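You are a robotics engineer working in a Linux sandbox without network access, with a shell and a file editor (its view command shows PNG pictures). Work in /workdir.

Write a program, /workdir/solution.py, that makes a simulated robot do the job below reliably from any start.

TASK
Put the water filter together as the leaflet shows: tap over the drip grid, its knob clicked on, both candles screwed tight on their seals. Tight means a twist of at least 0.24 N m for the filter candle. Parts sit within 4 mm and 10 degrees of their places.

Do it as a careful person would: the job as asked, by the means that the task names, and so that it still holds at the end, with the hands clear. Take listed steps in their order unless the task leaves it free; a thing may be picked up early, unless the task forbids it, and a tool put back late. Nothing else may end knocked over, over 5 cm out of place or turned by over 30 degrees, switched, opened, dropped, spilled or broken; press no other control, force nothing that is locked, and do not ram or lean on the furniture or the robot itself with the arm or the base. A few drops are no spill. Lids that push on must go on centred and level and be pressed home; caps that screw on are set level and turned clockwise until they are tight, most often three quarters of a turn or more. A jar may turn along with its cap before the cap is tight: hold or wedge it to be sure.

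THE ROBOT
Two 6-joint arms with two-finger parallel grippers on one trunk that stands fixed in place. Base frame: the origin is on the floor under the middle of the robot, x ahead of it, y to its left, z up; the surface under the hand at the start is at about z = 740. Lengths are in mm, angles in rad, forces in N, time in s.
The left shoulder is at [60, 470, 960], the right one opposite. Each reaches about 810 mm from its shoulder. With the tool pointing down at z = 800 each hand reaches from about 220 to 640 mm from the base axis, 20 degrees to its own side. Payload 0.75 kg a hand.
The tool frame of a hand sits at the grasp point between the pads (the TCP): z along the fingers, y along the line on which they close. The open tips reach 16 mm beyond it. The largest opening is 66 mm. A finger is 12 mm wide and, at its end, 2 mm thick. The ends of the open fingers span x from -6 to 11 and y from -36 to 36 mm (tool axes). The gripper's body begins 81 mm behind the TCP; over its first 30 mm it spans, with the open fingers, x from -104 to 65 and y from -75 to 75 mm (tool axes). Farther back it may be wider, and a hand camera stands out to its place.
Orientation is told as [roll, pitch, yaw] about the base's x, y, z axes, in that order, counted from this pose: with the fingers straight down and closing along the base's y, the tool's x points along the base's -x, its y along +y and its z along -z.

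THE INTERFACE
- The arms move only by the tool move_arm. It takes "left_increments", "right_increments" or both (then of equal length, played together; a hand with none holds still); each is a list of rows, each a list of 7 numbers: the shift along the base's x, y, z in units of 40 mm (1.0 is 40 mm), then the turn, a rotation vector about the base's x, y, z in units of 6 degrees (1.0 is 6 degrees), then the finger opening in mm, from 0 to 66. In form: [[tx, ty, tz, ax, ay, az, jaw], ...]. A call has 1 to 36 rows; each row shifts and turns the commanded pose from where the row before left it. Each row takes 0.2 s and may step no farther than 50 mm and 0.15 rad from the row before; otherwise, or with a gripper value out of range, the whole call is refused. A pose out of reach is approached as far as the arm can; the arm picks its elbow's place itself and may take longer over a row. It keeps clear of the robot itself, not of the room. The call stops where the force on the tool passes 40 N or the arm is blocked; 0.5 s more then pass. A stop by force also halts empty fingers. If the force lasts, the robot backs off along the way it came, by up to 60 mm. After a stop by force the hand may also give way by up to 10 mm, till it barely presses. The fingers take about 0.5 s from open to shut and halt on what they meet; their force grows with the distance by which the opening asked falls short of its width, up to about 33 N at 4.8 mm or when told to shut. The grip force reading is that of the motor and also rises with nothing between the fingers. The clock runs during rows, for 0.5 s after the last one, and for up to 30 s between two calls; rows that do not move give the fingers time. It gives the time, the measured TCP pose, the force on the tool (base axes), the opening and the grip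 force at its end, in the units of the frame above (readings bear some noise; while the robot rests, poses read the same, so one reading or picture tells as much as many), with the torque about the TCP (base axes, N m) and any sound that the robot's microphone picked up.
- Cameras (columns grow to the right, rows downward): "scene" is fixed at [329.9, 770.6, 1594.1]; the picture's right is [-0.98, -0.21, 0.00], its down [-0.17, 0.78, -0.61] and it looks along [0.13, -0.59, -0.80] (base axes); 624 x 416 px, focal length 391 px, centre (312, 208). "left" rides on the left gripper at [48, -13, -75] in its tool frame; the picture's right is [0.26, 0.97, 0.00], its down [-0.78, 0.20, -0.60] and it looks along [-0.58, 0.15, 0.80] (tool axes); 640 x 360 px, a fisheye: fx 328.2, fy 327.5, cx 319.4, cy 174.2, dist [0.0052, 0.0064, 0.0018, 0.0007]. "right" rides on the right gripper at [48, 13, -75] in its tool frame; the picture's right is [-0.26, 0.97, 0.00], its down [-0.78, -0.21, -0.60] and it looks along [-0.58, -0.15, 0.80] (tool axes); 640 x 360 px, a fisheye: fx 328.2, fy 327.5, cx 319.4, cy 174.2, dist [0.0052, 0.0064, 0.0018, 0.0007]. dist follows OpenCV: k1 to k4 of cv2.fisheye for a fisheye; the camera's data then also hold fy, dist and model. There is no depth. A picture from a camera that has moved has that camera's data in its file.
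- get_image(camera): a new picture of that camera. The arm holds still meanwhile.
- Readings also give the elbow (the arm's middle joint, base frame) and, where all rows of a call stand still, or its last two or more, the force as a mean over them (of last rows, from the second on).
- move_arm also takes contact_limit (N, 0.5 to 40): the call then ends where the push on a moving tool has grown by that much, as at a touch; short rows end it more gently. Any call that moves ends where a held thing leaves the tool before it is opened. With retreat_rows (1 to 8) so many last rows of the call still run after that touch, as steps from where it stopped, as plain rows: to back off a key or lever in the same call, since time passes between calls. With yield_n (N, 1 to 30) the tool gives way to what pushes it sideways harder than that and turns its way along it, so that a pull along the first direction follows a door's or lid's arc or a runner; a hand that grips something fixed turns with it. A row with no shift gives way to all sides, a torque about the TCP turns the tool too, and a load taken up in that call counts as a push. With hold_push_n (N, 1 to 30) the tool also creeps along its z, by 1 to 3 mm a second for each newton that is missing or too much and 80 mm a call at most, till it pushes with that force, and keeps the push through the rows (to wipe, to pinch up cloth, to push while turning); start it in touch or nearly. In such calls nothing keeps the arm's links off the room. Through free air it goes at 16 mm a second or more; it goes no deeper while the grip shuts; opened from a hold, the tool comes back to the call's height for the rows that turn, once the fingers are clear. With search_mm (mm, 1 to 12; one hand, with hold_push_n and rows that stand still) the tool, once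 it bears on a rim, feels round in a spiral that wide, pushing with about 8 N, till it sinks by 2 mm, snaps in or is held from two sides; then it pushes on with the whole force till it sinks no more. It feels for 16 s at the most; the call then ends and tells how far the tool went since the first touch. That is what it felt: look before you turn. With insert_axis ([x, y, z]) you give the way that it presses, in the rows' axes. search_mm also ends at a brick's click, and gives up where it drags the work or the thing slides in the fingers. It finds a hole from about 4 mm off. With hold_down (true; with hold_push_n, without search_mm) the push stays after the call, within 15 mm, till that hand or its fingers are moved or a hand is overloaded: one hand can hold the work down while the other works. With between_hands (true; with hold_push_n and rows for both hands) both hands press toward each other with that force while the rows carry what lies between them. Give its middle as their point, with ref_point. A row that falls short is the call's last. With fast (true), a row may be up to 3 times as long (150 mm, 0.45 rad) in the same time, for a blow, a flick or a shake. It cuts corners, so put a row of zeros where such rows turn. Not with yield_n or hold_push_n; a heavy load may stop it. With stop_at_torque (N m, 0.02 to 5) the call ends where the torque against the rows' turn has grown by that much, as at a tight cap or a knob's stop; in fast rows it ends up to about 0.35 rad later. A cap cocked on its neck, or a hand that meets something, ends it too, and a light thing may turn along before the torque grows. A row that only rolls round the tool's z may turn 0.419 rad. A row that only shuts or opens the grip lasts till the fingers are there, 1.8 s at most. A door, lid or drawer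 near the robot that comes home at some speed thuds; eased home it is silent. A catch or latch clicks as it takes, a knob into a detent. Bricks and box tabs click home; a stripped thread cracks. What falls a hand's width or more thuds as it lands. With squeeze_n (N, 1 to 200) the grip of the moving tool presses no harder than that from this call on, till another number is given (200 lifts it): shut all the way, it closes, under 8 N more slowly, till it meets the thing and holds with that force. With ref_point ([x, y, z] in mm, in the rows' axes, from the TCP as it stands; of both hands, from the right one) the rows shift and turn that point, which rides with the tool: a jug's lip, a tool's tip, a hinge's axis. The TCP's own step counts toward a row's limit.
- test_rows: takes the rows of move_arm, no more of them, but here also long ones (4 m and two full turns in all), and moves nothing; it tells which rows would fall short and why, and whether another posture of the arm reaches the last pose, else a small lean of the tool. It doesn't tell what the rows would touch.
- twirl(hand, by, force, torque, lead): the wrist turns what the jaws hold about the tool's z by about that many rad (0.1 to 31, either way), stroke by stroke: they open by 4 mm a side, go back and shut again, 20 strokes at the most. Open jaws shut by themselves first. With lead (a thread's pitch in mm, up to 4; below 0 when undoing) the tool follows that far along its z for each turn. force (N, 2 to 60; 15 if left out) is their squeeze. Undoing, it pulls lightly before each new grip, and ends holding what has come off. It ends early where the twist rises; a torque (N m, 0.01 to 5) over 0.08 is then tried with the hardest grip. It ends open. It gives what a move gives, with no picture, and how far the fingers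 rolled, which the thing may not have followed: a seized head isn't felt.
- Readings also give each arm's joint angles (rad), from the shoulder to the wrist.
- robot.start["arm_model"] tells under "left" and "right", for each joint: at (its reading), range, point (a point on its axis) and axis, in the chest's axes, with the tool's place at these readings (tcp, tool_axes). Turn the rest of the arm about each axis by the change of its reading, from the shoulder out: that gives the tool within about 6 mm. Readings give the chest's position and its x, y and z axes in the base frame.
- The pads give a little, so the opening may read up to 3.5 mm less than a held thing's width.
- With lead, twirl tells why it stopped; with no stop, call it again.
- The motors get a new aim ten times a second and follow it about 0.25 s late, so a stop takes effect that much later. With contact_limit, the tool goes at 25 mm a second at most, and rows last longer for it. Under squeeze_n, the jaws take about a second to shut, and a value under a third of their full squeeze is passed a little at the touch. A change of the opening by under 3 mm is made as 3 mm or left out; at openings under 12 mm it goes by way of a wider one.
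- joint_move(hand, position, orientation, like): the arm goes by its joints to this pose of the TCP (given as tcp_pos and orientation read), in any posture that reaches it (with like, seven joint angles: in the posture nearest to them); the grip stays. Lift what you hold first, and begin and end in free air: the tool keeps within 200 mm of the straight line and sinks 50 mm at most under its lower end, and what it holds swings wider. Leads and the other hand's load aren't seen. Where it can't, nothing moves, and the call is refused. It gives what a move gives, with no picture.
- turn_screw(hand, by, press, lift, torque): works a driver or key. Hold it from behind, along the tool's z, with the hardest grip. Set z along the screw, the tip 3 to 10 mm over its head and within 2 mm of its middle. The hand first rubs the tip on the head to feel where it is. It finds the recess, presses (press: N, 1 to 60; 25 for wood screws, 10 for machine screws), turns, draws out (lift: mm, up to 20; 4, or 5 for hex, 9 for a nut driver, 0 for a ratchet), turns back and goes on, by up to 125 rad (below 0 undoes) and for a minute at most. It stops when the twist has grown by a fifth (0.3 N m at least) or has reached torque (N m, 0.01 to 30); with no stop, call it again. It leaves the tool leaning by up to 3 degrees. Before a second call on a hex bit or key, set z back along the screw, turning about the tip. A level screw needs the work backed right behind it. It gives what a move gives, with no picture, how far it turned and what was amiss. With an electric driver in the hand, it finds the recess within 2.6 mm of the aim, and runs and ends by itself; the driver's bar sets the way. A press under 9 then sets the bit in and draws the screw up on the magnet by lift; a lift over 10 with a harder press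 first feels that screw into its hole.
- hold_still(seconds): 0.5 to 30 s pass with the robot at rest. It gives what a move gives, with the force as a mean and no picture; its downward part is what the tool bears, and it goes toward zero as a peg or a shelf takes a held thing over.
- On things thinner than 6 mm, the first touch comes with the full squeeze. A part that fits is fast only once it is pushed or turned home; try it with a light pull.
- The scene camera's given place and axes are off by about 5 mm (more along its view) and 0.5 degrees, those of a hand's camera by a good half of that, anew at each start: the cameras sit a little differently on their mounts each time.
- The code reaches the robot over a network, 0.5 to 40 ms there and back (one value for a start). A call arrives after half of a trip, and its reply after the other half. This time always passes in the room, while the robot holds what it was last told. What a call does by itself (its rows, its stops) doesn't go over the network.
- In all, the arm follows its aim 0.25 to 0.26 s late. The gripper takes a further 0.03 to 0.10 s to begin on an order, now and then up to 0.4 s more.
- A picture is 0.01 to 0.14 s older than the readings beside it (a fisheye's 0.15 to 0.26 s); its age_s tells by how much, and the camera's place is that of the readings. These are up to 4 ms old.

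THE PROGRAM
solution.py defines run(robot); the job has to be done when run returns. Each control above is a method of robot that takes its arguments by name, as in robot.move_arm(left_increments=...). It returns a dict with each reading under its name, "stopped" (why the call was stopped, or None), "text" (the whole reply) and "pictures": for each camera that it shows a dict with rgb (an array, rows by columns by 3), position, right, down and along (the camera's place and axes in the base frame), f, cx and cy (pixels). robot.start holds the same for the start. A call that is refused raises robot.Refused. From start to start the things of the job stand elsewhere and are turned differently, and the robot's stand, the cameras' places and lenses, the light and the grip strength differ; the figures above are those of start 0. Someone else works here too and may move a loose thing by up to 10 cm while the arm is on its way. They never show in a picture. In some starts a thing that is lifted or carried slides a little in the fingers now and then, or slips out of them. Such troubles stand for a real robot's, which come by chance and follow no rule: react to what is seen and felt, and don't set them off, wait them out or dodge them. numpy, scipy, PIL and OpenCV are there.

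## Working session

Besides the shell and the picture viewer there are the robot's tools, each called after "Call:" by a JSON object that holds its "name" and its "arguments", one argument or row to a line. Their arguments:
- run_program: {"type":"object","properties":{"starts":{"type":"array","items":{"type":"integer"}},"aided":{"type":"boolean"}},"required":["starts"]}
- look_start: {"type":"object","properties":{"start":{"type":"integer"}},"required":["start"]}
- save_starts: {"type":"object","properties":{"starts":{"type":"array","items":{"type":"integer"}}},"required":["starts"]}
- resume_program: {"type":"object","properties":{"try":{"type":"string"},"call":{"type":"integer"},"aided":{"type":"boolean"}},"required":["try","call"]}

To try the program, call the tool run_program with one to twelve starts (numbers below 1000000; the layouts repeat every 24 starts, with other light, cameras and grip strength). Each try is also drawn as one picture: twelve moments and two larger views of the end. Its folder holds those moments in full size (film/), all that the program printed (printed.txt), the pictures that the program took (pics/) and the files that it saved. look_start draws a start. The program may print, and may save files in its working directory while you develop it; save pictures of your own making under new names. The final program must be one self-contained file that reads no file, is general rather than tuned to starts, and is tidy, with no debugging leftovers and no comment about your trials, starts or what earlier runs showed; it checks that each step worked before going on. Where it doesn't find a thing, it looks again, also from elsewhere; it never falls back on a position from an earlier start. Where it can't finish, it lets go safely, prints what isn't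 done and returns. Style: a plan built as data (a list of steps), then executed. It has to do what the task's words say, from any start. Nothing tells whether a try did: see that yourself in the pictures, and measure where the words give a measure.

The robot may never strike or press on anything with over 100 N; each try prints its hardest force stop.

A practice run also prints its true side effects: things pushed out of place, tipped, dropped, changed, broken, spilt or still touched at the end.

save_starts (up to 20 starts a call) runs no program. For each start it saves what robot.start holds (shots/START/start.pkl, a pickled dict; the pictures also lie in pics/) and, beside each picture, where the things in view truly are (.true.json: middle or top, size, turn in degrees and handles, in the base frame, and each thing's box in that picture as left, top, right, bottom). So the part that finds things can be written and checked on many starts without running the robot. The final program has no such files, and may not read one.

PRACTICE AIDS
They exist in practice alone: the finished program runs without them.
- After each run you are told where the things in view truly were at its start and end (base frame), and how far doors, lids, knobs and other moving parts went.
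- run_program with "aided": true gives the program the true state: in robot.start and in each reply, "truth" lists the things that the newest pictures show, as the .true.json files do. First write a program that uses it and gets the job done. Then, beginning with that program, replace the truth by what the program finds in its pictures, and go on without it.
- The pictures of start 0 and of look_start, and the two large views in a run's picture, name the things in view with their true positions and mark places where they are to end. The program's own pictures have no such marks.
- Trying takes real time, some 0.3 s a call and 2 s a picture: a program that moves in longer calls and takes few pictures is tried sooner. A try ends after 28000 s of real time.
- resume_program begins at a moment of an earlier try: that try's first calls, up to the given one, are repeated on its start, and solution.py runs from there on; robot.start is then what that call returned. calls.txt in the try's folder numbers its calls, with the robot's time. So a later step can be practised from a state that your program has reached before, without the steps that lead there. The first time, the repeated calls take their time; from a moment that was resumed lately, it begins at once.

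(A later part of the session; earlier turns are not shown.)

View /workdir/dev/m.png

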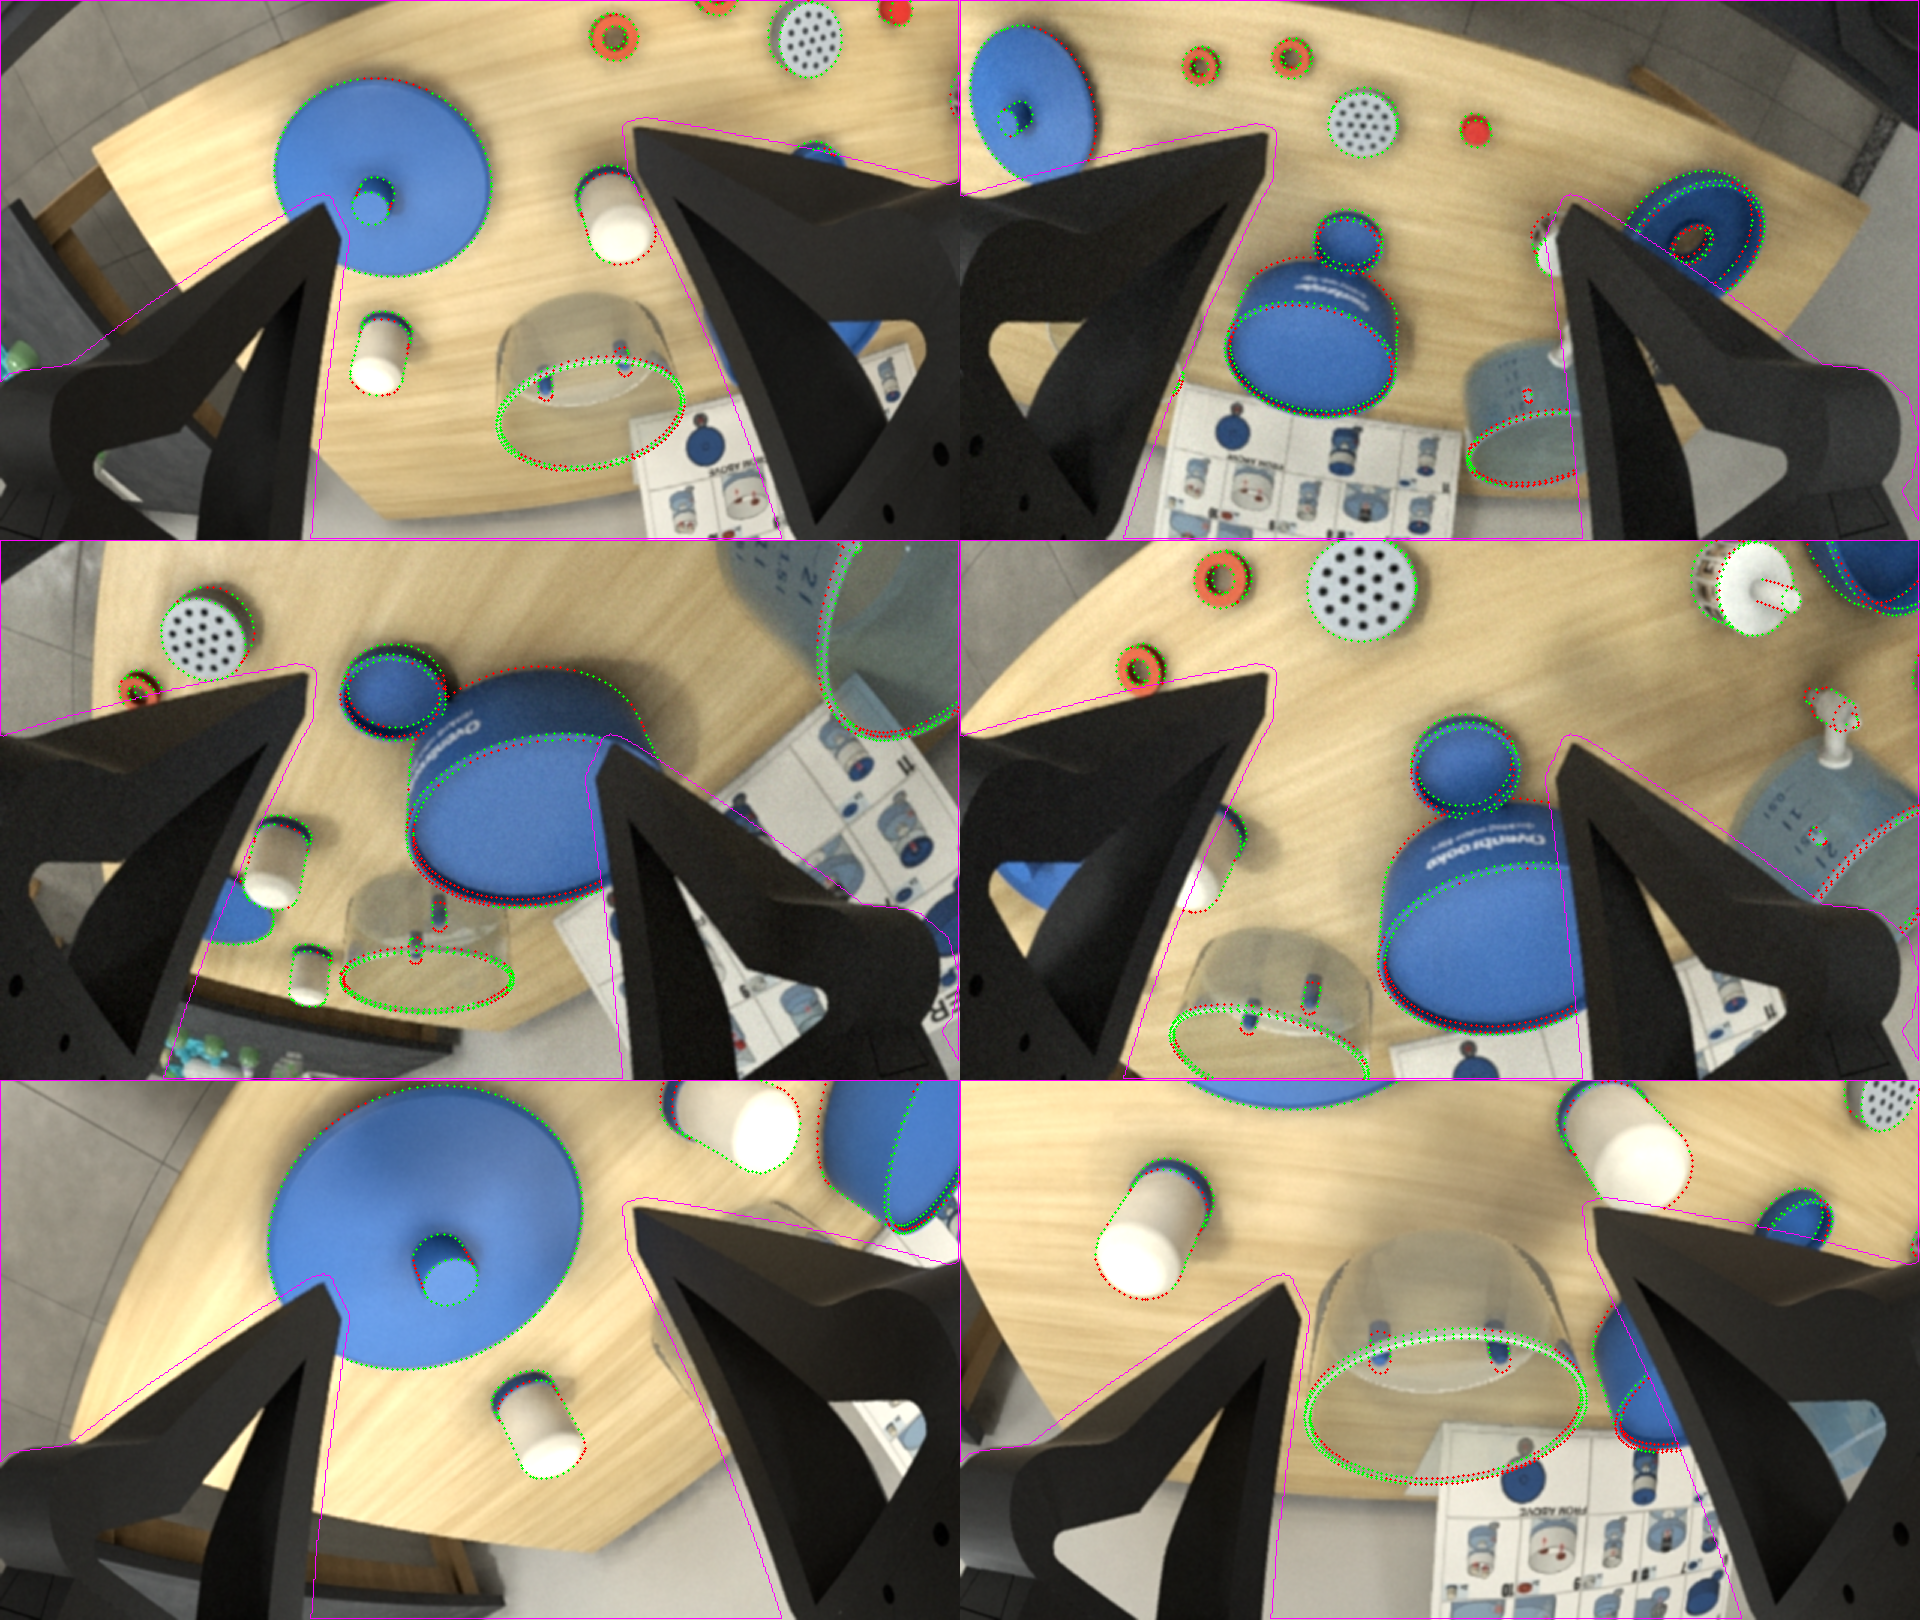

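```bash
cd /workdir; ls; ls dev src runs; cat src/a_geom.py src/b_shapes.py
```

```text
dev
pics
runs
shots
solution.py
src
start0
dev:
arm.py
base.py
calib.py
common.py
e1.py
e2.py
e3.py
e4.py
fing.py
g0.png
g1.png
g2.png
kin.py
look.py
m.png
m2.png
mounts.pkl
t.py
t2.py
tab.py
zoom.py

runs:
002_start1
004_start0
005_start0
006_start0
007_start0
007_start1
007_start2

src:
a_geom.py
b_shapes.py
c_vision.py
"""Assembles the gravity water filter in the order of its leaflet, with two arms and three cameras."""
from collections import namedtuple

import cv2
import numpy as np
from scipy.spatial.transform import Rotation

UP = np.array([0.0, 0.0, 1.0])
TABLE = 740.0


# ---------------------------------------------------------------- poses

def turn(w):
    return Rotation.from_rotvec(w).as_matrix()


def turn_of(R):
    return Rotation.from_matrix(R).as_rotvec()


def about_y(a):
    c, s = np.cos(a), np.sin(a)
    return np.array([[c, 0, s], [0, 1, 0], [-s, 0, c]])


def about_z(a):
    c, s = np.cos(a), np.sin(a)
    return np.array([[c, -s, 0], [s, c, 0], [0, 0, 1]])


def wrap(a):
    return (a + np.pi) % (2 * np.pi) - np.pi


def unit(v):
    return v / (np.linalg.norm(v, axis=-1, keepdims=True) + 1e-12)


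def bearing(v):
    return float(np.arctan2(v[1], v[0]))


def level(a):
    return np.array([np.cos(a), np.sin(a), 0.0])


class Pose:
    """A rigid frame: origin p (mm) and axes R (columns)."""

    def __init__(self, p=(0, 0, 0), R=None):
        self.p = np.array(p, float)
        self.R = np.eye(3) if R is None else np.array(R, float)

    def __matmul__(self, other):
        return Pose(self.p + self.R @ other.p, self.R @ other.R)

    def inv(self):
        return Pose(-self.R.T @ self.p, self.R.T)

    def out(self, points):
        return np.asarray(points, float) @ self.R.T + self.p

    def into(self, points):
        return (np.asarray(points, float) - self.p) @ self.R

    def moved(self, shift, w=(0, 0, 0)):
        return Pose(self.p + shift, turn(w) @ self.R)

    def up(self, height):
        return Pose(self.p + height * UP, self.R)

    def to(self, other):
        """Shift and rotation vector that lead from this pose to the other."""
        return np.r_[other.p - self.p, turn_of(other.R @ self.R.T)]

    @property
    def yaw(self):
        return bearing(self.R[:, 0])

    @property
    def tilt(self):
        return float(np.arccos(np.clip(self.R[2, 2], -1, 1)))


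# ---------------------------------------------------------------- the parts' shapes

BLUE, WHITE, GREY, BLACK = (45, 80, 140), (195, 190, 180), (140, 143, 148), (36, 36, 36)
RED, ORANGE, WOOD, ICE, GLASS = (160, 38, 32), (175, 62, 35), (175, 145, 98), (135, 155, 168), (195, 195, 188)

# A solid of revolution. Its profile lists (radius, height, sharp) from the top outward and down.
Solid = namedtuple("Solid", "colour profile at clear", defaults=((0.0, 0.0), False))

ARM = 128.0
STUD = 42.0
HOLES = [(0.0, 0.0)] + [(r * np.cos(a), r * np.sin(a)) for r, n in ((11.0, 6), (22.0, 12))
                        for a in np.arange(n) * 2 * np.pi / n]

SHAPES = {
    "stand": [
        Solid(BLUE, [(0, 66, 0), (90.5, 66, 1), (90.5, 72, 1), (95, 72, 1), (95, 0, 1), (0, 0, 0)]),
        Solid(BLUE, [(0, 4, 0), (31.5, 4, 1), (31.5, 14, 1), (35, 14, 1), (35, 0, 1), (0, 0, 0)], (ARM, 0))],
    "grid": [Solid(GREY, [(0, 18, 0), (30, 18, 1), (30, 0, 1), (0, 0, 0)])],
    "tap tank": [
        Solid(ICE, [(85, 114, 1), (85, 118, 1), (88, 118, 1), (88, 114, 1), (85, 114, 0)]),
        Solid(WHITE, [(0, 58, 0), (3, 58, 0), (4.5, 55, 0), (4.5, 46, 0), (12, 46, 1), (12, 20, 1), (6, 20, 0), (6, 4, 1), (0, 4, 0)], (ARM, 0)),
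        Solid(WHITE, [(0, 36, 0), (3, 36, 0), (5, 32, 0), (5, 20, 0), (0, 20, 0)])],
    "knob": [Solid(RED, [(0, 17.5, 0), (13, 17.5, 1), (13, 0, 1), (0, 0, 0)])],
    "cage": [Solid(WHITE, [(0, 68, 0), (7, 68, 1), (7, 36, 0), (29, 36, 1), (29, 33, 0), (28, 33, 0), (28, 0, 1), (0, 0, 0)])],
    "dish": [Solid(BLUE, [(23.5, 8, 1), (23.5, 18, 1), (27.5, 18, 1), (27.5, 12, 0), (85, 12, 1), (85, 32, 1), (90, 32, 1),
                          (90, 10, 1), (83, 10, 0), (83, 0, 0), (80, 0, 0), (80, 8, 0), (23.5, 8, 0)])],
    "cartridge": [Solid(BLACK, [(0, 51, 0), (27, 51, 1), (27, 43, 1), (22, 43, 0), (22, 0, 0), (0, 0, 0)])],
    "candle tank": [
        Solid(GLASS, [(85, 92, 1), (85, 96, 1), (88, 96, 1), (88, 92, 1), (85, 92, 0)]),
        Solid(BLUE, [(0, 50, 0), (4.5, 50, 0), (7, 46, 0), (7, 22, 1), (0, 22, 0)], (STUD, 0)),
        Solid(BLUE, [(0, 50, 0), (4.5, 50, 0), (7, 46, 0), (7, 22, 1), (0, 22, 0)], (-STUD, 0))],
    "seal": [Solid(ORANGE, [(9, 0, 1), (9, 9, 1), (17, 9, 1), (17, 0, 1), (9, 0, 0)])],
    "candle": [
        Solid(WHITE, [(0, 72, 0), (15, 72, 0), (20, 70.5, 0), (23.5, 67, 0), (25, 62, 0), (25, 10, 0), (0, 10, 0)]),
        Solid(BLUE, [(25, 10, 1), (26.5, 10, 0), (26.5, 0, 1), (0, 0, 0)])],
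    "lid": [Solid(BLUE, [(0, 45, 0), (14, 45, 1), (14, 20, 1), (88, 14, 0), (90, 12, 0), (90, 8, 1), (83, 8, 0), (83, 0, 0), (0, 0, 0)])],
}
```

```bash
cd /workdir; cat src/c_vision.py; cat dev/common.py dev/calib.py
```

```text
# ---------------------------------------------------------------- pictures

class View:
    """A picture with its lens and the pose of its camera (x right, y down, z along the view)."""

    def __init__(self, picture):
        self.rgb = cv2.GaussianBlur(np.asarray(picture["rgb"], np.float32), (0, 0), 0.6)
        self.f = np.array([picture["f"], picture.get("fy", picture["f"])], float)
        self.centre = np.array([picture["cx"], picture["cy"]], float)
        self.dist = np.array(picture["dist"], float) if picture.get("model") == "fisheye" else None
        axes = np.column_stack([picture["right"], picture["down"], picture["along"]])
        self.pose = Pose(picture["position"], Rotation.from_matrix(axes).as_matrix())
        self.free = np.ones(self.rgb.shape[:2], np.uint8)

    def lens(self, q):
        """Pixels of points that are given in the camera's frame."""
        if self.dist is None:
            return q[..., :2] / np.maximum(q[..., 2:], 1.0) * self.f + self.centre
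        r = np.hypot(q[..., 0], q[..., 1]) + 1e-9
        t = np.arctan2(r, q[..., 2])
        k, u = self.dist, t * t
        bent = t * (1 + u * (k[0] + u * (k[1] + u * (k[2] + u * k[3]))))
        return q[..., :2] * (bent / r)[..., None] * self.f + self.centre

    def pixels(self, points):
        return self.lens(self.pose.into(points))

    def sample(self, image, uv, outside=None):
        """Values of an image at the pixels uv (rows by columns by 2)."""
        uv = np.clip(uv, -50, 5000).astype(np.float32)
        if outside is None:
            return cv2.remap(image, uv, None, cv2.INTER_LINEAR, borderMode=cv2.BORDER_REPLICATE)
        return cv2.remap(image, uv, None, cv2.INTER_NEAREST, borderMode=cv2.BORDER_CONSTANT, borderValue=outside)

    def open_at(self, uv):
        """Whether these pixels lie in the picture and clear of the robot."""
        return self.sample(self.free, uv[None], 0)[0] > 0 if len(uv) else np.zeros(0, bool)


def outline(shape, eye, pitch):
    """Creases and contours of a shape as seen from eye, about one sample for each pitch (rad) of the view.

    A row holds point, tangent, a direction across the edge, solid, profile corner, and the face seen on either side.
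    """
    rows = []
    for k, solid in enumerate(shape):
        rz = np.array(solid.profile, float)[:, :2]
        run = np.diff(rz, axis=0)
        normal = unit(np.column_stack([-run[:, 1], run[:, 0]]))
        base = np.array([*solid.at, 0.0])
        e = eye - base
        far, side = np.hypot(e[0], e[1]), bearing(e)
        closed = np.allclose(rz[0], rz[-1])
        for i, (r, z) in enumerate(rz[:-1]):
            step = pitch * np.hypot(far, e[2] - z)
            if r > 0 and (i or closed or True):
                a = np.linspace(0, 2 * np.pi, int(np.clip(2 * np.pi * r / step, 8, 160)), endpoint=False) + 0.1
                c, s = np.cos(a), np.sin(a)
                before, after = normal[i - 1] if i or closed else normal[i], normal[i]
                facing = np.array([n[0] * (far * np.cos(a - side) - r) + n[1] * (e[2] - z) > 0 for n in (before, after)])
                convex = before[0] * after[1] - before[1] * after[0] < 0
                keep = (facing[0] != facing[1]) & convex | facing.all(0) & bool(solid.profile[i][2])
                contour = facing[0] != facing[1]
                along = np.where(facing[1][:, None], -unit(run[i]), unit(run[i - 1]))
                inner = np.where(facing[1], after[1], before[1])
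                rows.append(np.column_stack([
                    base[0] + r * c, base[1] + r * s, z + 0 * c, -s, c, 0 * c,
                    along[:, 0] * c, along[:, 0] * s, along[:, 1],
                    k + 0 * c, i + 0 * c, inner, np.where(contour, np.nan, before[1])])[keep])
            n, length = normal[i], np.linalg.norm(run[i])
            cos = (r - n[1] / n[0] * (e[2] - z)) / max(far, 1e-6) if n[0] > 0.3 else 2
            if abs(cos) < 1 and length > 2.5:
                m = int(np.clip(length / step, 1, 16))
                t = np.tile((np.arange(m) + 0.5) / m, 2)
                a = side + np.repeat([-1, 1], m) * np.arccos(cos)
                c, s, d = np.cos(a), np.sin(a), run[i] / length
                rr = r + t * run[i, 0]
                rows.append(np.column_stack([
                    base[0] + rr * c, base[1] + rr * s, z + t * run[i, 1], d[0] * c, d[0] * s, d[1] + 0 * c,
                    n[0] * c, n[0] * s, n[1] + 0 * c, k + 0 * c, i + t, n[1] + 0 * c, np.nan * c]))
    return np.vstack(rows)


def cast(shape, eye, rays, beyond):
    """Where rays from eye first meet the shape after the given distances: distance, and colour there."""
    best, colour = np.full(len(rays), np.inf), np.zeros((len(rays), 3))
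    for solid in shape:
        rz = np.array(solid.profile, float)[:, :2]
        e = eye - np.array([*solid.at, 0.0])
        middle = np.array([0, 0, rz[:, 1].mean()]) - e
        ball = np.hypot(rz[:, 0], rz[:, 1] - rz[:, 1].mean()).max()
        near = np.flatnonzero(middle @ middle - (rays @ middle) ** 2 < ball * ball)
        if solid.clear or not len(near):
            continue
        d = rays[near]
        dd, ed, ee = (d[:, :2] ** 2).sum(1)[:, None], (d[:, :2] @ e[:2])[:, None], e[:2] @ e[:2]
        r0, z0, (dr, dz) = rz[:-1, 0], rz[:-1, 1], np.diff(rz, axis=0).T
        flat = np.abs(dz) < 1e-6
        slope = np.where(flat, 0, dr / np.where(flat, 1, dz))
        u, v = r0 + slope * (e[2] - z0), slope * d[:, 2:]
        a, b, c = dd - v * v + 1e-12, ed - u * v, ee - u * u
        root = np.sqrt(np.maximum(b * b - a * c, 0))
        for sign in (-1, 1):
            t = np.where(flat, (z0 - e[2]) / (d[:, 2:] + 1e-12), (-b + sign * root) / a)
            r = np.sqrt(np.maximum(ee + t * (2 * ed + t * dd), 0))
            s = np.where(flat, (r - r0) / (dr + 1e-12), (e[2] + t * d[:, 2:] - z0) / (dz + 1e-12))
            t = np.where((flat | (root > 0)) & (s >= 0) & (s <= 1) & (t > beyond[near, None]), t, np.inf).min(1)
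            nearer = near[t < best[near]]
            best[near] = np.minimum(best[near], t)
            colour[nearer] = solid.colour
    return best, colour


Edges = namedtuple("Edges", "points uv normal inside outside source")


def edges_of(view, bodies, index, pitch=0.013):
    """The visible edge samples of bodies[index], with the colours to expect on either side of them."""
    shape, pose = bodies[index]
    eye = view.pose.p
    o = outline(shape, pose.into(eye), pitch)
    o = o[view.open_at(view.pixels(pose.out(o[:, :3])))]
    points = pose.out(o[:, :3])
    depth = np.linalg.norm(points - eye, axis=1)
    rays = (points - eye) / depth[:, None]
    uv = view.pixels(points)
    tangent = unit(view.pixels(pose.out(o[:, :3] + 0.1 * o[:, 3:6])) - uv)
    normal = np.column_stack([-tangent[:, 1], tangent[:, 0]])
    normal *= np.where(((view.pixels(pose.out(o[:, :3] + 0.1 * o[:, 6:9])) - uv) * normal).sum(1) < 0, -1, 1)[:, None]
    seen, back, behind = np.ones(len(o), bool), np.full(len(o), np.inf), np.tile(np.array(WOOD, float), (len(o), 1))
    for other, place in bodies if len(o) else ():
        start, ways = place.into(eye), rays @ place.R
        if (np.linalg.norm(np.cross(ways, start - 50 * UP), axis=1) > 175).all():
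            continue
        seen &= cast(other, start, ways, 0 * depth)[0] > depth - 1.5
        t, colour = cast(other, start, ways, depth + 1.5)
        behind[t < back], back = colour[t < back], np.minimum(back, t)
    own = np.array([solid.colour for solid in shape], float)[o[:, 9].astype(int)]
    crease = np.isfinite(o[:, 12])
    inside = own * (0.7 + 0.3 * o[:, 11:12])
    outside = np.where(crease[:, None], own * (0.7 + 0.3 * np.nan_to_num(o[:, 12:13])), behind)
    return Edges(*(a[seen] for a in (o[:, :3], uv, normal, inside, outside, o[:, 9:11])))


def responses(view, e, span):
    """How well each place within span pixels across an edge sample looks like that edge, and the gradient there."""
    t = np.arange(-span - 2, span + 3)
    line = e.uv[:, None] + t[None, :, None] * e.normal[:, None]
    aside = e.normal[:, None, ::-1] * [-1.5, 1.5]
    p = sum(view.sample(view.rgb, line + k * aside) for k in (-1, 0, 1)) / 3
    gradient = np.linalg.norm(p[:, 3:-1] - p[:, 1:-3], axis=2)
    strength = (gradient / (p[:, 2:-2].mean(2) + 25)) ** 2
    log = np.log(p + 10)
    seen, want = log[:, 4:] - log[:, :-4], (np.log(e.outside + 10) - np.log(e.inside + 10))[:, None]
    light, want_light = seen.mean(2), want.mean(2)
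    hue, want_hue = seen - light[..., None], want - want_light[..., None]
    size = (want_hue ** 2).sum(2)
    agree = np.where(size > 0.02, np.clip((hue * want_hue).sum(2) / (0.25 * size + 1e-9), 0.02, 1),
                     np.exp(-(hue ** 2).sum(2) / 0.1))
    agree *= np.where((np.abs(want_light) > np.where(size > 0.02, 0.6, 0.15)) & (light * want_light < 0), 0.25, 1)
    free = view.sample(view.free, line[:, 2:-2], 0)
    return strength / (strength + 0.08 ** 2) * agree * free, gradient


def peaks(view, e, span, count=3):
    """The best candidates for each edge sample: offsets along its normal (pixels) and their strengths."""
    score, g = responses(view, e, span)
    a, b, c = g[:, :-2], g[:, 1:-1], g[:, 2:]
    score = np.where((b > a) & (b >= c), score[:, 1:-1], 0)
    offset = np.arange(1 - span, span) + np.clip(0.5 * (a - c) / (a - 2 * b + c - 1e-6), -0.5, 0.5)
    best = np.argsort(-score, axis=1)[:, :count]
    return np.take_along_axis(offset, best, 1), np.take_along_axis(score, best, 1)


def likeliest(offsets, strengths, shift, sigma):
    """For edge samples now shifted so far: the residual towards their candidates, and its weight (0 to 1)."""
    r = offsets - shift[:, None]
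    w = strengths * np.exp(-0.5 * (r / sigma) ** 2)
    total = w.sum(1)
    return (w * r).sum(1) / (total + 1e-9), total / (total + 0.15)


def twist_jacobian(view, q, normal):
    """How far points q (camera frame) move along their image normals for a shift and a turn in that frame."""
    uv = view.lens(q)
    g = np.column_stack([((view.lens(q + 0.01 * d) - uv) * normal).sum(1) / 0.01 for d in np.eye(3)])
    return np.hstack([g, np.cross(q, g)])


# ---------------------------------------------------------------- the fingers in a hand camera's picture

FINGER_EDGES = [((8.41, -0.06, 16.97), (-1.31, -0.06, 16.97), np.linspace(0.25, 0.75, 4), 1),
                ((-1.31, -0.06, 16.97), (-20.93, 5.38, -37.0), np.linspace(0.06, 0.9, 24), 1),
                ((8.41, 2.29, 16.97), (19.27, 25.46, -37.0), np.linspace(0.06, 0.85, 24), -1)]
FINGER_HULLS = [
    [(8.4, 0, 17), (-1.3, 0, 17), (8.4, 2.3, 17), (-21, 5.4, -37), (19.3, 5.4, -37), (19.3, 25.5, -37)],
    [(-21, 5.4, -37), (19, 5.4, -37), (19, 25.5, -37), (-35, 9, -75), (18, 9, -75), (18, 33, -75)],
    [(15.5 + 10.5 * np.cos(a), y, -49 + 10.5 * np.sin(a)) for a in np.arange(12) * np.pi / 6 for y in (6, 31)]]


def finger_mask(view, mount, opening, margin=5):
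    """1 where the picture is clear of the fingers."""
    mask = np.ones(view.rgb.shape[:2], np.uint8)
    for side in (-1, 1):
        for hull in FINGER_HULLS:
            corners = mount.into((np.array(hull, float) + [0, opening / 2, 0]) * [1, side, 1])
            flat = corners[:, :2] / np.maximum(corners[:, 2:], 1.0)
            ring = corners[cv2.convexHull(flat.astype(np.float32), returnPoints=False)[:, 0]]
            dense = np.vstack([np.linspace(a, b, 8) for a, b in zip(ring, np.roll(ring, -1, 0))])
            cv2.fillPoly(mask, [np.round(view.lens(dense)).astype(np.int32)], 0)
    return cv2.erode(mask, cv2.getStructuringElement(cv2.MORPH_ELLIPSE, (2 * margin + 1,) * 2))
import pickle,glob,sys,os,json,time
for f in sorted(glob.glob('/workdir/src/[abc]_*.py')): exec(open(f).read())
np.set_printoptions(suppress=True,linewidth=220,precision=2)
NAMES={'filter stand':'stand','drip grid':'grid','tap tank':'tap tank','stone cage':'cage','middle dish':'dish','carbon cartridge':'cartridge','candle tank':'candle tank','filter lid':'lid','rubber seal':'seal','tap knob':'knob','filter candle':'candle'}
def truth_things(tr):
    out=[]
    for t in tr:
        if t['name'] not in NAMES: continue
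        k=NAMES[t['name']]; y=np.radians(t['yaw']); p=np.array(t['centre'],float); p[2]=t['foot_top_z'][0]
        if k in('stand','tap tank'):
            y-=np.pi/2; p-=level(y)*(34 if k=='stand' else 26)
        out.append((k,Pose(p,about_z(y))))
    return out
def visible(view,things,k,pitch=0.015):
    kind,pose=things[k]
    o=outline(SHAPES[kind],pose.into(view.pose.p),pitch)
    P=pose.out(o[:,:3]); d=np.linalg.norm(P-view.pose.p,axis=1); rays=(P-view.pose.p)/d[:,None]
    ok=view.open_at(view.pixels(P))
    for kk,pp in things:
        t,_=cast(SHAPES[kk],pp.into(view.pose.p),rays@pp.R,0*d)
        ok&=t>d-1.5
    return o[ok],P[ok]
def draw(view,things,s=2,gain=1.3,raw=None):
    im=np.clip(cv2.resize((view.rgb if raw is None else raw.astype(np.float32))[:,:,::-1],None,fx=s,fy=s,interpolation=cv2.INTER_CUBIC)*gain,0,255).astype(np.uint8)
    for k in range(len(things)):
        o,P=visible(view,things,k)
        for u,v in view.pixels(P): cv2.circle(im,(int(round((u+.5)*s-.5)),int(round((v+.5)*s-.5))),1,(0,255,0),-1)
    return im
def pics_of(run):
    L=pickle.load(open(run+'/log.pkl','rb')); out=[]; last={}
    for i,(n,k,o) in enumerate(L):
        last={**last,**{a:b for a,b in o.items() if a!='pictures'}}
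        for c,p in o.get('pictures',{}).items(): out.append((i,c,p,last))
    return L,out
def mount0(s):
    a=np.array([-0.577,0.153*s,0.802]); r=np.array([0.2565*s,0.9666,0]); R=np.column_stack([r,np.cross(a,r),a])
    return Pose([48,-13.2*s,-74],Rotation.from_matrix(R).as_matrix())
SIDE={'left':1.,'right':-1.}
exec(open('dev/common.py').read())
MM=pickle.load(open('dev/mounts.pkl','rb'))
def fit_cam(v,bodies,coarse=True,stages=((10,4),(6,2),(4,1.2),(3,0.8))):
    p0=v.pose
    if coarse:
        E=[edges_of(v,bodies,k,0.025) for k in range(len(bodies))]
        E=[(e,b[1]) for e,b in zip(E,bodies) if len(e.uv)]
        S=np.vstack([responses(v,e,45)[0] for e,_ in E]); S=cv2.dilate(S,np.ones((1,3)))
        J=np.vstack([twist_jacobian(v,v.pose.into(p.out(e.points)),e.normal) for e,p in E])
        g=np.arange(-0.08,0.081,0.005); W=np.array([(a,b,c) for a in g for b in g for c in np.arange(-0.06,0.061,0.015)])
        sh=np.clip(np.round(W@J[:,3:].T).astype(int)+45,0,90)
        w=W[S[np.arange(len(S)),sh].sum(1).argmax()]
        v.pose=v.pose@Pose([0,0,0],turn(w)).inv()
    for span,sig in stages:
        E=[edges_of(v,bodies,k) for k in range(len(bodies))]
        E=[(k,e,bodies[k][1]) for k,e in enumerate(E) if len(e.uv)]
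        pk=[peaks(v,e,span) for _,e,_ in E]; off=np.vstack([p[0] for p in pk]); st=np.vstack([p[1] for p in pk])
        P=np.vstack([p.out(e.points) for _,e,p in E]); uv=np.vstack([e.uv for _,e,_ in E]); n=np.vstack([e.normal for _,e,_ in E])
        for it in range(5):
            q=v.pose.into(P); r,w=likeliest(off,st,((v.lens(q)-uv)*n).sum(1),sig); J=twist_jacobian(v,q,n)
            H=J.T@(J*w[:,None])/sig**2+np.diag([1/100]*3+[100]*3); d=np.linalg.solve(H,J.T@(w*r)/sig**2)
            v.pose=v.pose@Pose(d[:3],turn(d[3:])).inv()
    return w.mean(),np.sqrt((w*r*r).sum()/w.sum()),len(w),np.sqrt(np.diag(np.linalg.inv(H)))
def load(run,s):
    L,ps=pics_of(run); th=truth_things(L[0][2]['truth']); out=[]
    for i,c,p,last in ps:
        if c=='scene': continue
        v=View(p); m=MM[(s,c)]; mt=mount0(SIDE[c]).moved(m[:3],m[3:]/100)
        v.read=v.pose@mount0(SIDE[c]).inv(); v.mount=mt; v.pose=v.read@mt; v.free=finger_mask(v,mt,last[c+'_width']); v.hand=c; v.last={k:b for k,b in last.items() if k not in('truth','text')}; v.i=i; v.s=s; v.run=run
        v.raw=p['rgb']; out.append(v)
    return th,out
def show(v,th,s=1.5):
    bodies=[(SHAPES[k],p) for k,p in th]
    im=np.clip(cv2.resize(v.rgb[:,:,::-1],None,fx=s,fy=s,interpolation=cv2.INTER_CUBIC)*1.2,0,255).astype(np.uint8)
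    for c in cv2.findContours(v.free,cv2.RETR_LIST,cv2.CHAIN_APPROX_NONE)[0]: cv2.polylines(im,[(c*s).astype(np.int32)],True,(255,0,255),1)
    for k in range(len(bodies)):
        e=edges_of(v,bodies,k)
        if not len(e.uv): continue
        r,w=likeliest(*peaks(v,e,3),0*e.uv[:,0],0.8)
        for (a,b),ww in zip(e.uv,w): cv2.circle(im,(int(round((a+.5)*s-.5)),int(round((b+.5)*s-.5))),1,(0,255,0) if ww>0.5 else (0,0,255),-1)
    return im
```

```bash
cd /workdir; cat dev/base.py dev/kin.py dev/arm.py dev/fing.py dev/e4.py
```

```text
import numpy as np, pickle, os, time
from scipy.spatial.transform import Rotation as Rot
R0=np.diag([-1.,1.,-1.])
def rotm(o): return Rot.from_euler('xyz',o).as_matrix()@R0
class Rec:
    def __init__(s,robot):
        s.r=robot; s.log=[('start',{},robot.start)]; s.last=robot.start; s.Refused=robot.Refused; s.start=robot.start
    def call(s,name,**k):
        o=getattr(s.r,name)(**k); s.log.append((name,k,o))
        if 'left_tcp_pos' in o or 'right_tcp_pos' in o: s.last={**s.last,**o}
        return o
    def save(s): pickle.dump(s.log,open('log.pkl','wb'))
    def pose(s,h): return np.array(s.last[h+'_tcp_pos'],float),rotm(s.last[h+'_orientation'])
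    def rows(s,h,p,R,jaw,step=40,rs=0.14,p0=None,Ra=None):
        a,b=s.pose(h)
        if p0 is None: p0=a
        if Ra is None: Ra=b
        d=np.array(p,float)-p0; w=Rot.from_matrix(R@Ra.T).as_rotvec()
        n=int(max(1,np.ceil(np.linalg.norm(d)/step),np.ceil(np.linalg.norm(w)/rs)))
        return [list(d/n/40)+list(np.degrees(w)/n/6)+[jaw] for _ in range(n)]
    def go(s,h,p,R,jaw=66,**k):
        o=s.call('move_arm',**{h+'_increments':s.rows(h,p,R,jaw)},**k)
        a,b=s.pose(h)
        print(h,'go',np.round(p,1),'err',np.round(a-p,1),np.round(np.degrees(Rot.from_matrix(b@R.T).as_rotvec()),2),o['stopped'],o[h+'_wrist_force'],list(o['pictures']) if 'pictures' in o else None)
        return o
SIDE={'left':1.,'right':-1.}
UPPER,FORE,TOOL,BEND=305.94,300.,199.7,0.1974
LO=np.array([-3.054,-1.815,0.21,-3.054,-1.832,-3.054]); HI=np.array([3.054,1.221,3.106,3.054,2.199,3.054])
def rx(a): c,s=np.cos(a),np.sin(a); return np.array([[1,0,0],[0,c,-s],[0,s,c]])
def ry(a): c,s=np.cos(a),np.sin(a); return np.array([[c,0,s],[0,1,0],[-s,0,c]])
def rz(a): c,s=np.cos(a),np.sin(a); return np.array([[c,-s,0],[s,c,0],[0,0,1]])
def shoulder(h): return np.array([60.,470*SIDE[h],960.])
def fk(h,q):
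    s=-SIDE[h]; A=rz(s*q[0]); e=shoulder(h)+A@ry(q[1]+BEND)[:,2]*UPPER
    F=A@ry(q[1]+q[2]); w=e+F[:,2]*FORE
    T=F@rz(s*q[3])@ry(q[4])@rz(s*q[5])
    return w+T[:,2]*TOOL,T
def ik(h,p,R):
    s=-SIDE[h]; w=np.asarray(p,float)-R[:,2]*TOOL-shoulder(h); d=np.linalg.norm(w)
    c=(d*d-UPPER**2-FORE**2)/(2*UPPER*FORE)
    if abs(c)>1: return None
    b=np.arccos(c); a=np.arctan2(np.hypot(w[0],w[1]),w[2])-np.arctan2(FORE*np.sin(b),UPPER+FORE*np.cos(b))
    hd=np.arctan2(w[1],w[0]); M=(rz(hd)@ry(a+b)).T@R
    return np.array([s*hd,a-BEND,b+BEND,s*np.arctan2(M[1,2],M[0,2]),np.arccos(np.clip(M[2,2],-1,1)),s*np.arctan2(M[2,1],-M[2,0])])
def reach(h,p,R): return np.linalg.norm(np.asarray(p,float)-R[:,2]*TOOL-shoulder(h))
def q6(o,h): return np.delete(np.array(o[h+'_joint angles'],float),2)
CAMP={'left':np.array([48.,-13,-75]),'right':np.array([48.,13,-75])}
def lean(h,p,tilt,roll=0.):
    """tool leaning outward from the shoulder by tilt; roll about its own axis (0 = radial)"""
    d=np.asarray(p,float)-shoulder(h); hd=np.arctan2(d[1],d[0])
    return rz(hd)@ry(-tilt)@rz(roll)@R0
def jac(h,q):
    p,R=fk(h,q); J=np.zeros((6,6))
    for i in range(6):
        d=np.zeros(6); d[i]=1e-5; a,b=fk(h,q+d)
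        J[:3,i]=(a-p)/1e-5; J[3:,i]=Rot.from_matrix(b@R.T).as_rotvec()/1e-5
    return J
def rv(R): return Rot.from_matrix(R).as_rotvec()
def vr(w): return Rot.from_rotvec(w).as_matrix()
class Arm:
    def __init__(s,r,h):
        s.r=r; s.h=h; s.cmd=r.pose(h); s.jaw=66.
        d=np.array([3.5,19,9,6,4,4])*1e-3
        s.off=np.array([-d,d])
    def q(s):
        m=q6(s.r.last,s.h); q=ik(s.h,*s.r.pose(s.h))
        return m if q is None or np.abs(q-m).max()>0.008 else (q+m)/2
    def send(s,poses,**k):
        rows=[]
        for p,R in poses:
            d=p-s.cmd[0]; w=rv(R@s.cmd[1].T)
            n=int(max(1,np.ceil(np.linalg.norm(d)/49),np.ceil(np.linalg.norm(w)/0.148)))
            rows+=[list(d/n/40)+list(np.degrees(w)/n/6)+[s.jaw]]*n
            s.cmd=(p,R)
        return s.r.call('move_arm',**{s.h+'_increments':rows},**k)
    def go(s,p,R,step=35,tol=0.0012,rest=1,**k):
        q0=s.q(); p0,Ra=fk(s.h,q0); p=np.array(p,float); d=p-p0; w=rv(R@Ra.T)
        n=int(max(1,np.ceil(np.linalg.norm(d)/step),np.ceil(np.linalg.norm(w)/0.12)))
        poses=[]; a=q0.copy(); sg=np.zeros(6)
        for i in range(1,n+1):
            b=ik(s.h,p0+d*i/n,vr(w*i/n)@Ra)
            if b is None: raise ValueError('out of reach')
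            b=a+(b-a+np.pi)%(2*np.pi)-np.pi
            mv=np.abs(b-a)>tol; sg=np.where(mv,np.sign(b-a),sg); a=np.where(mv,b,a)
            qc=b+np.where(sg>0,s.off[1],np.where(sg<0,s.off[0],s.off.mean(0)))
            poses.append(fk(s.h,qc))
        o=s.send(poses+poses[-1:]*rest,**k)
        e=qc-s.q(); a,Rb=s.r.pose(s.h)
        print(s.h,np.round(p),'err',np.round(a-p,1),np.round(np.degrees(rv(Rb@R.T)),1),sg.astype(int),np.round(e*1000).astype(int),o['stopped'] or '')
        return o
exec(open('dev/common.py').read())
data=[]
for s in range(3):
    L,ps=pics_of(f'runs/007_start{s}')
    for h in SIDE:
        for p in [p for p in ps if p[1]==h][-7:-2]: data.append(((s,h),View(p[2]),p[3][h+'_width']))
for s in range(3,40):
    d=pickle.load(open(f'shots/{s}/start.pkl','rb'))
    for h in SIDE: data.append(((s,h),View(d['pictures'][h]),d[h+'_width']))
keys=sorted(set(d[0] for d in data)); 
G0=np.array([[6,0,16],[-5,0,16],[-21.5,5,-37],[6,2,16],[17.3,24.5,-37]],float)
LINES=[(0,1,4,0.25,0.75),(1,2,16,0.06,0.9),(3,4,14,0.06,0.85)]
def pts(G,w):
    P=[];T=[]
    for s in (-1,1):
        for a,b,n,t0,t1 in LINES:
            t=np.linspace(t0,t1,n)[:,None]; P.append((G[a]+t*(G[b]-G[a])+[0,w/2,0])*[1,s,1]); T.append(np.tile(unit(G[b]-G[a])*[1,s,1]*s*(1 if a<3 else -1),(n,1)))
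    return np.vstack(P),np.vstack(T)
def cam(h,m): return mount0(SIDE[h]).moved(m[:3],m[3:]/100)
g=np.zeros(10); mm=np.zeros((len(keys),6))
def Gof(g):
    G=G0.copy(); G[:2,1]+=g[0]; G[:2,2]+=g[1]; G[1,0]+=g[2]; G[2,:2]+=g[3:5]; G[3,:2]+=g[5:7]; G[4,:2]+=g[7:9]; G[0,0]=G[3,0]; G[3,2]=G[0,2]; return G
def geo(g,w): return pts(Gof(g),w*(1+g[9]/100))
for it,Ls in enumerate((22,16,8,4,3,3)):
    M=[]
    for key,v,w in data:
        k=keys.index(key); v.pose=cam(key[1],mm[k]); P,T=geo(g,w)
        uv=v.pixels(P); t=unit(v.pixels(P+T*.1)-uv); n=-np.c_[t[:,1],-t[:,0]]
        o=np.arange(-Ls-2,Ls+3)
        pr=np.mean([v.sample(v.rgb,uv[:,None]+o[None,:,None]*n[:,None]+j*t[:,None]) for j in(-2,0,2)],0).mean(2)
        gr=(pr[:,2:]-pr[:,:-2]); 
        i=gr[:,1:-1].argmax(1)+1; r=np.arange(len(gr)); a,b,c=gr[r,i-1],gr[r,i],gr[r,i+1]
        off=o[1:-1][i]+np.clip(0.5*(a-c)/(a-2*b+c-1e-9),-1,1)
        ok=(b>12)&v.open_at(uv+n*8)&v.open_at(uv-n*8)
        M.append((k,key[1],v,w,uv+n*off[:,None],n,ok))
    for gn in range(6):
        N=10+6*len(keys); H=np.diag(np.r_[np.ones(9)*0.01,100,np.tile(1/np.array([1.5,1.5,1.5,.35,.35,.35])**2,len(keys))]); bb=H@np.r_[g,mm.ravel()]; RR=[]
        for k,h,v,w,m,n,ok in M:
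            f=lambda y:((v.lens(cam(h,y[10:]).into(geo(y[:10],w)[0]))-m)*n).sum(1)*ok
            y=np.r_[g,mm[k]]; r=f(y); J=np.array([(f(y+1e-3*e)-r)/1e-3 for e in np.eye(16)]).T
            sc=max(0.3,Ls/4/(gn+1)); wt=1/(1+(r/sc)**2)/sc**2; ix=np.r_[0:10,10+6*k:16+6*k]
            H[np.ix_(ix,ix)]+=J.T@(J*wt[:,None]); bb[ix]+=J.T@(wt*r); RR.append(r)
        d=-np.linalg.solve(H,bb); g+=d[:10]; mm+=d[10:].reshape(-1,6)
    RR=np.array(RR); print(it,np.median(np.abs(RR[RR!=0])),Gof(g).ravel(),g[9])
print(mm[:10]); print(mm.mean(0),mm.std(0)); print(mm[0::2].mean(0),mm[1::2].mean(0))
print(np.round(np.median(RR[:30].reshape(6,5,-1),0),1)[:,::2]); print(np.sqrt(np.diag(np.linalg.inv(H)))[[*range(16),*range(100,106)]])
pickle.dump(dict(zip(keys,mm)),open('dev/mounts.pkl','wb'))
def run(robot):
    r=Rec(robot); A={h:Arm(r,h) for h in SIDE}
    rng=np.random.default_rng(int(robot.start['left_tcp_pos'][0]*10))
    def pic(h): r.call('get_image',camera=h)
    r.call('get_image',camera='scene')
    for h in ('left','right'):
        other='right' if h=='left' else 'left'
        A[other].go([300,450*SIDE[other],1050],rotm([0,0,0]))
        a=A[h]; n=0
        while n<22:
            T=np.array([rng.uniform(430,640),SIDE[h]*rng.uniform(-60,400 if h=='left' else 300),760])
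            roll=rng.choice([0,0,rng.uniform(-1.7,1.7),rng.uniform(-1.7,1.7)])
            R=lean(h,T,rng.uniform(-0.2,0.5),roll)
            v=R@np.array([-0.45,0.12*SIDE[h],0.88]); z=rng.uniform(900,1060)
            c=T-v*(z+75-760)/-v[2]; p=c-R@CAMP[h]
            q=ik(h,p,R)
            if q is None or not 330<reach(h,p,R)<590 or p[2]<900 or p[0]<250 or abs(q[4])<0.4 or q[4]>2.1 or abs(q[5])>2.6: continue
            a.go(p,R); a.go(p,R,rest=0); pic(h); n+=1
            if n%6==0:
                a.go(p+[12,12,-12],vr([0,0,0.05])@R); a.go(p,R); pic(h)
                a.go(p-[12,12,-12],vr([0,0,-0.05])@R); a.go(p,R); pic(h)
        a.go([430,380*SIDE[h],950],lean(h,[430,380*SIDE[h],950],0.9))
        for j in (66,50,35,20,8,0,66):
            a.jaw=j; a.send([a.cmd]*5); pic(h)
        a.go([350,380*SIDE[h],1000],rotm([0,0,0]))
    r.save()
```

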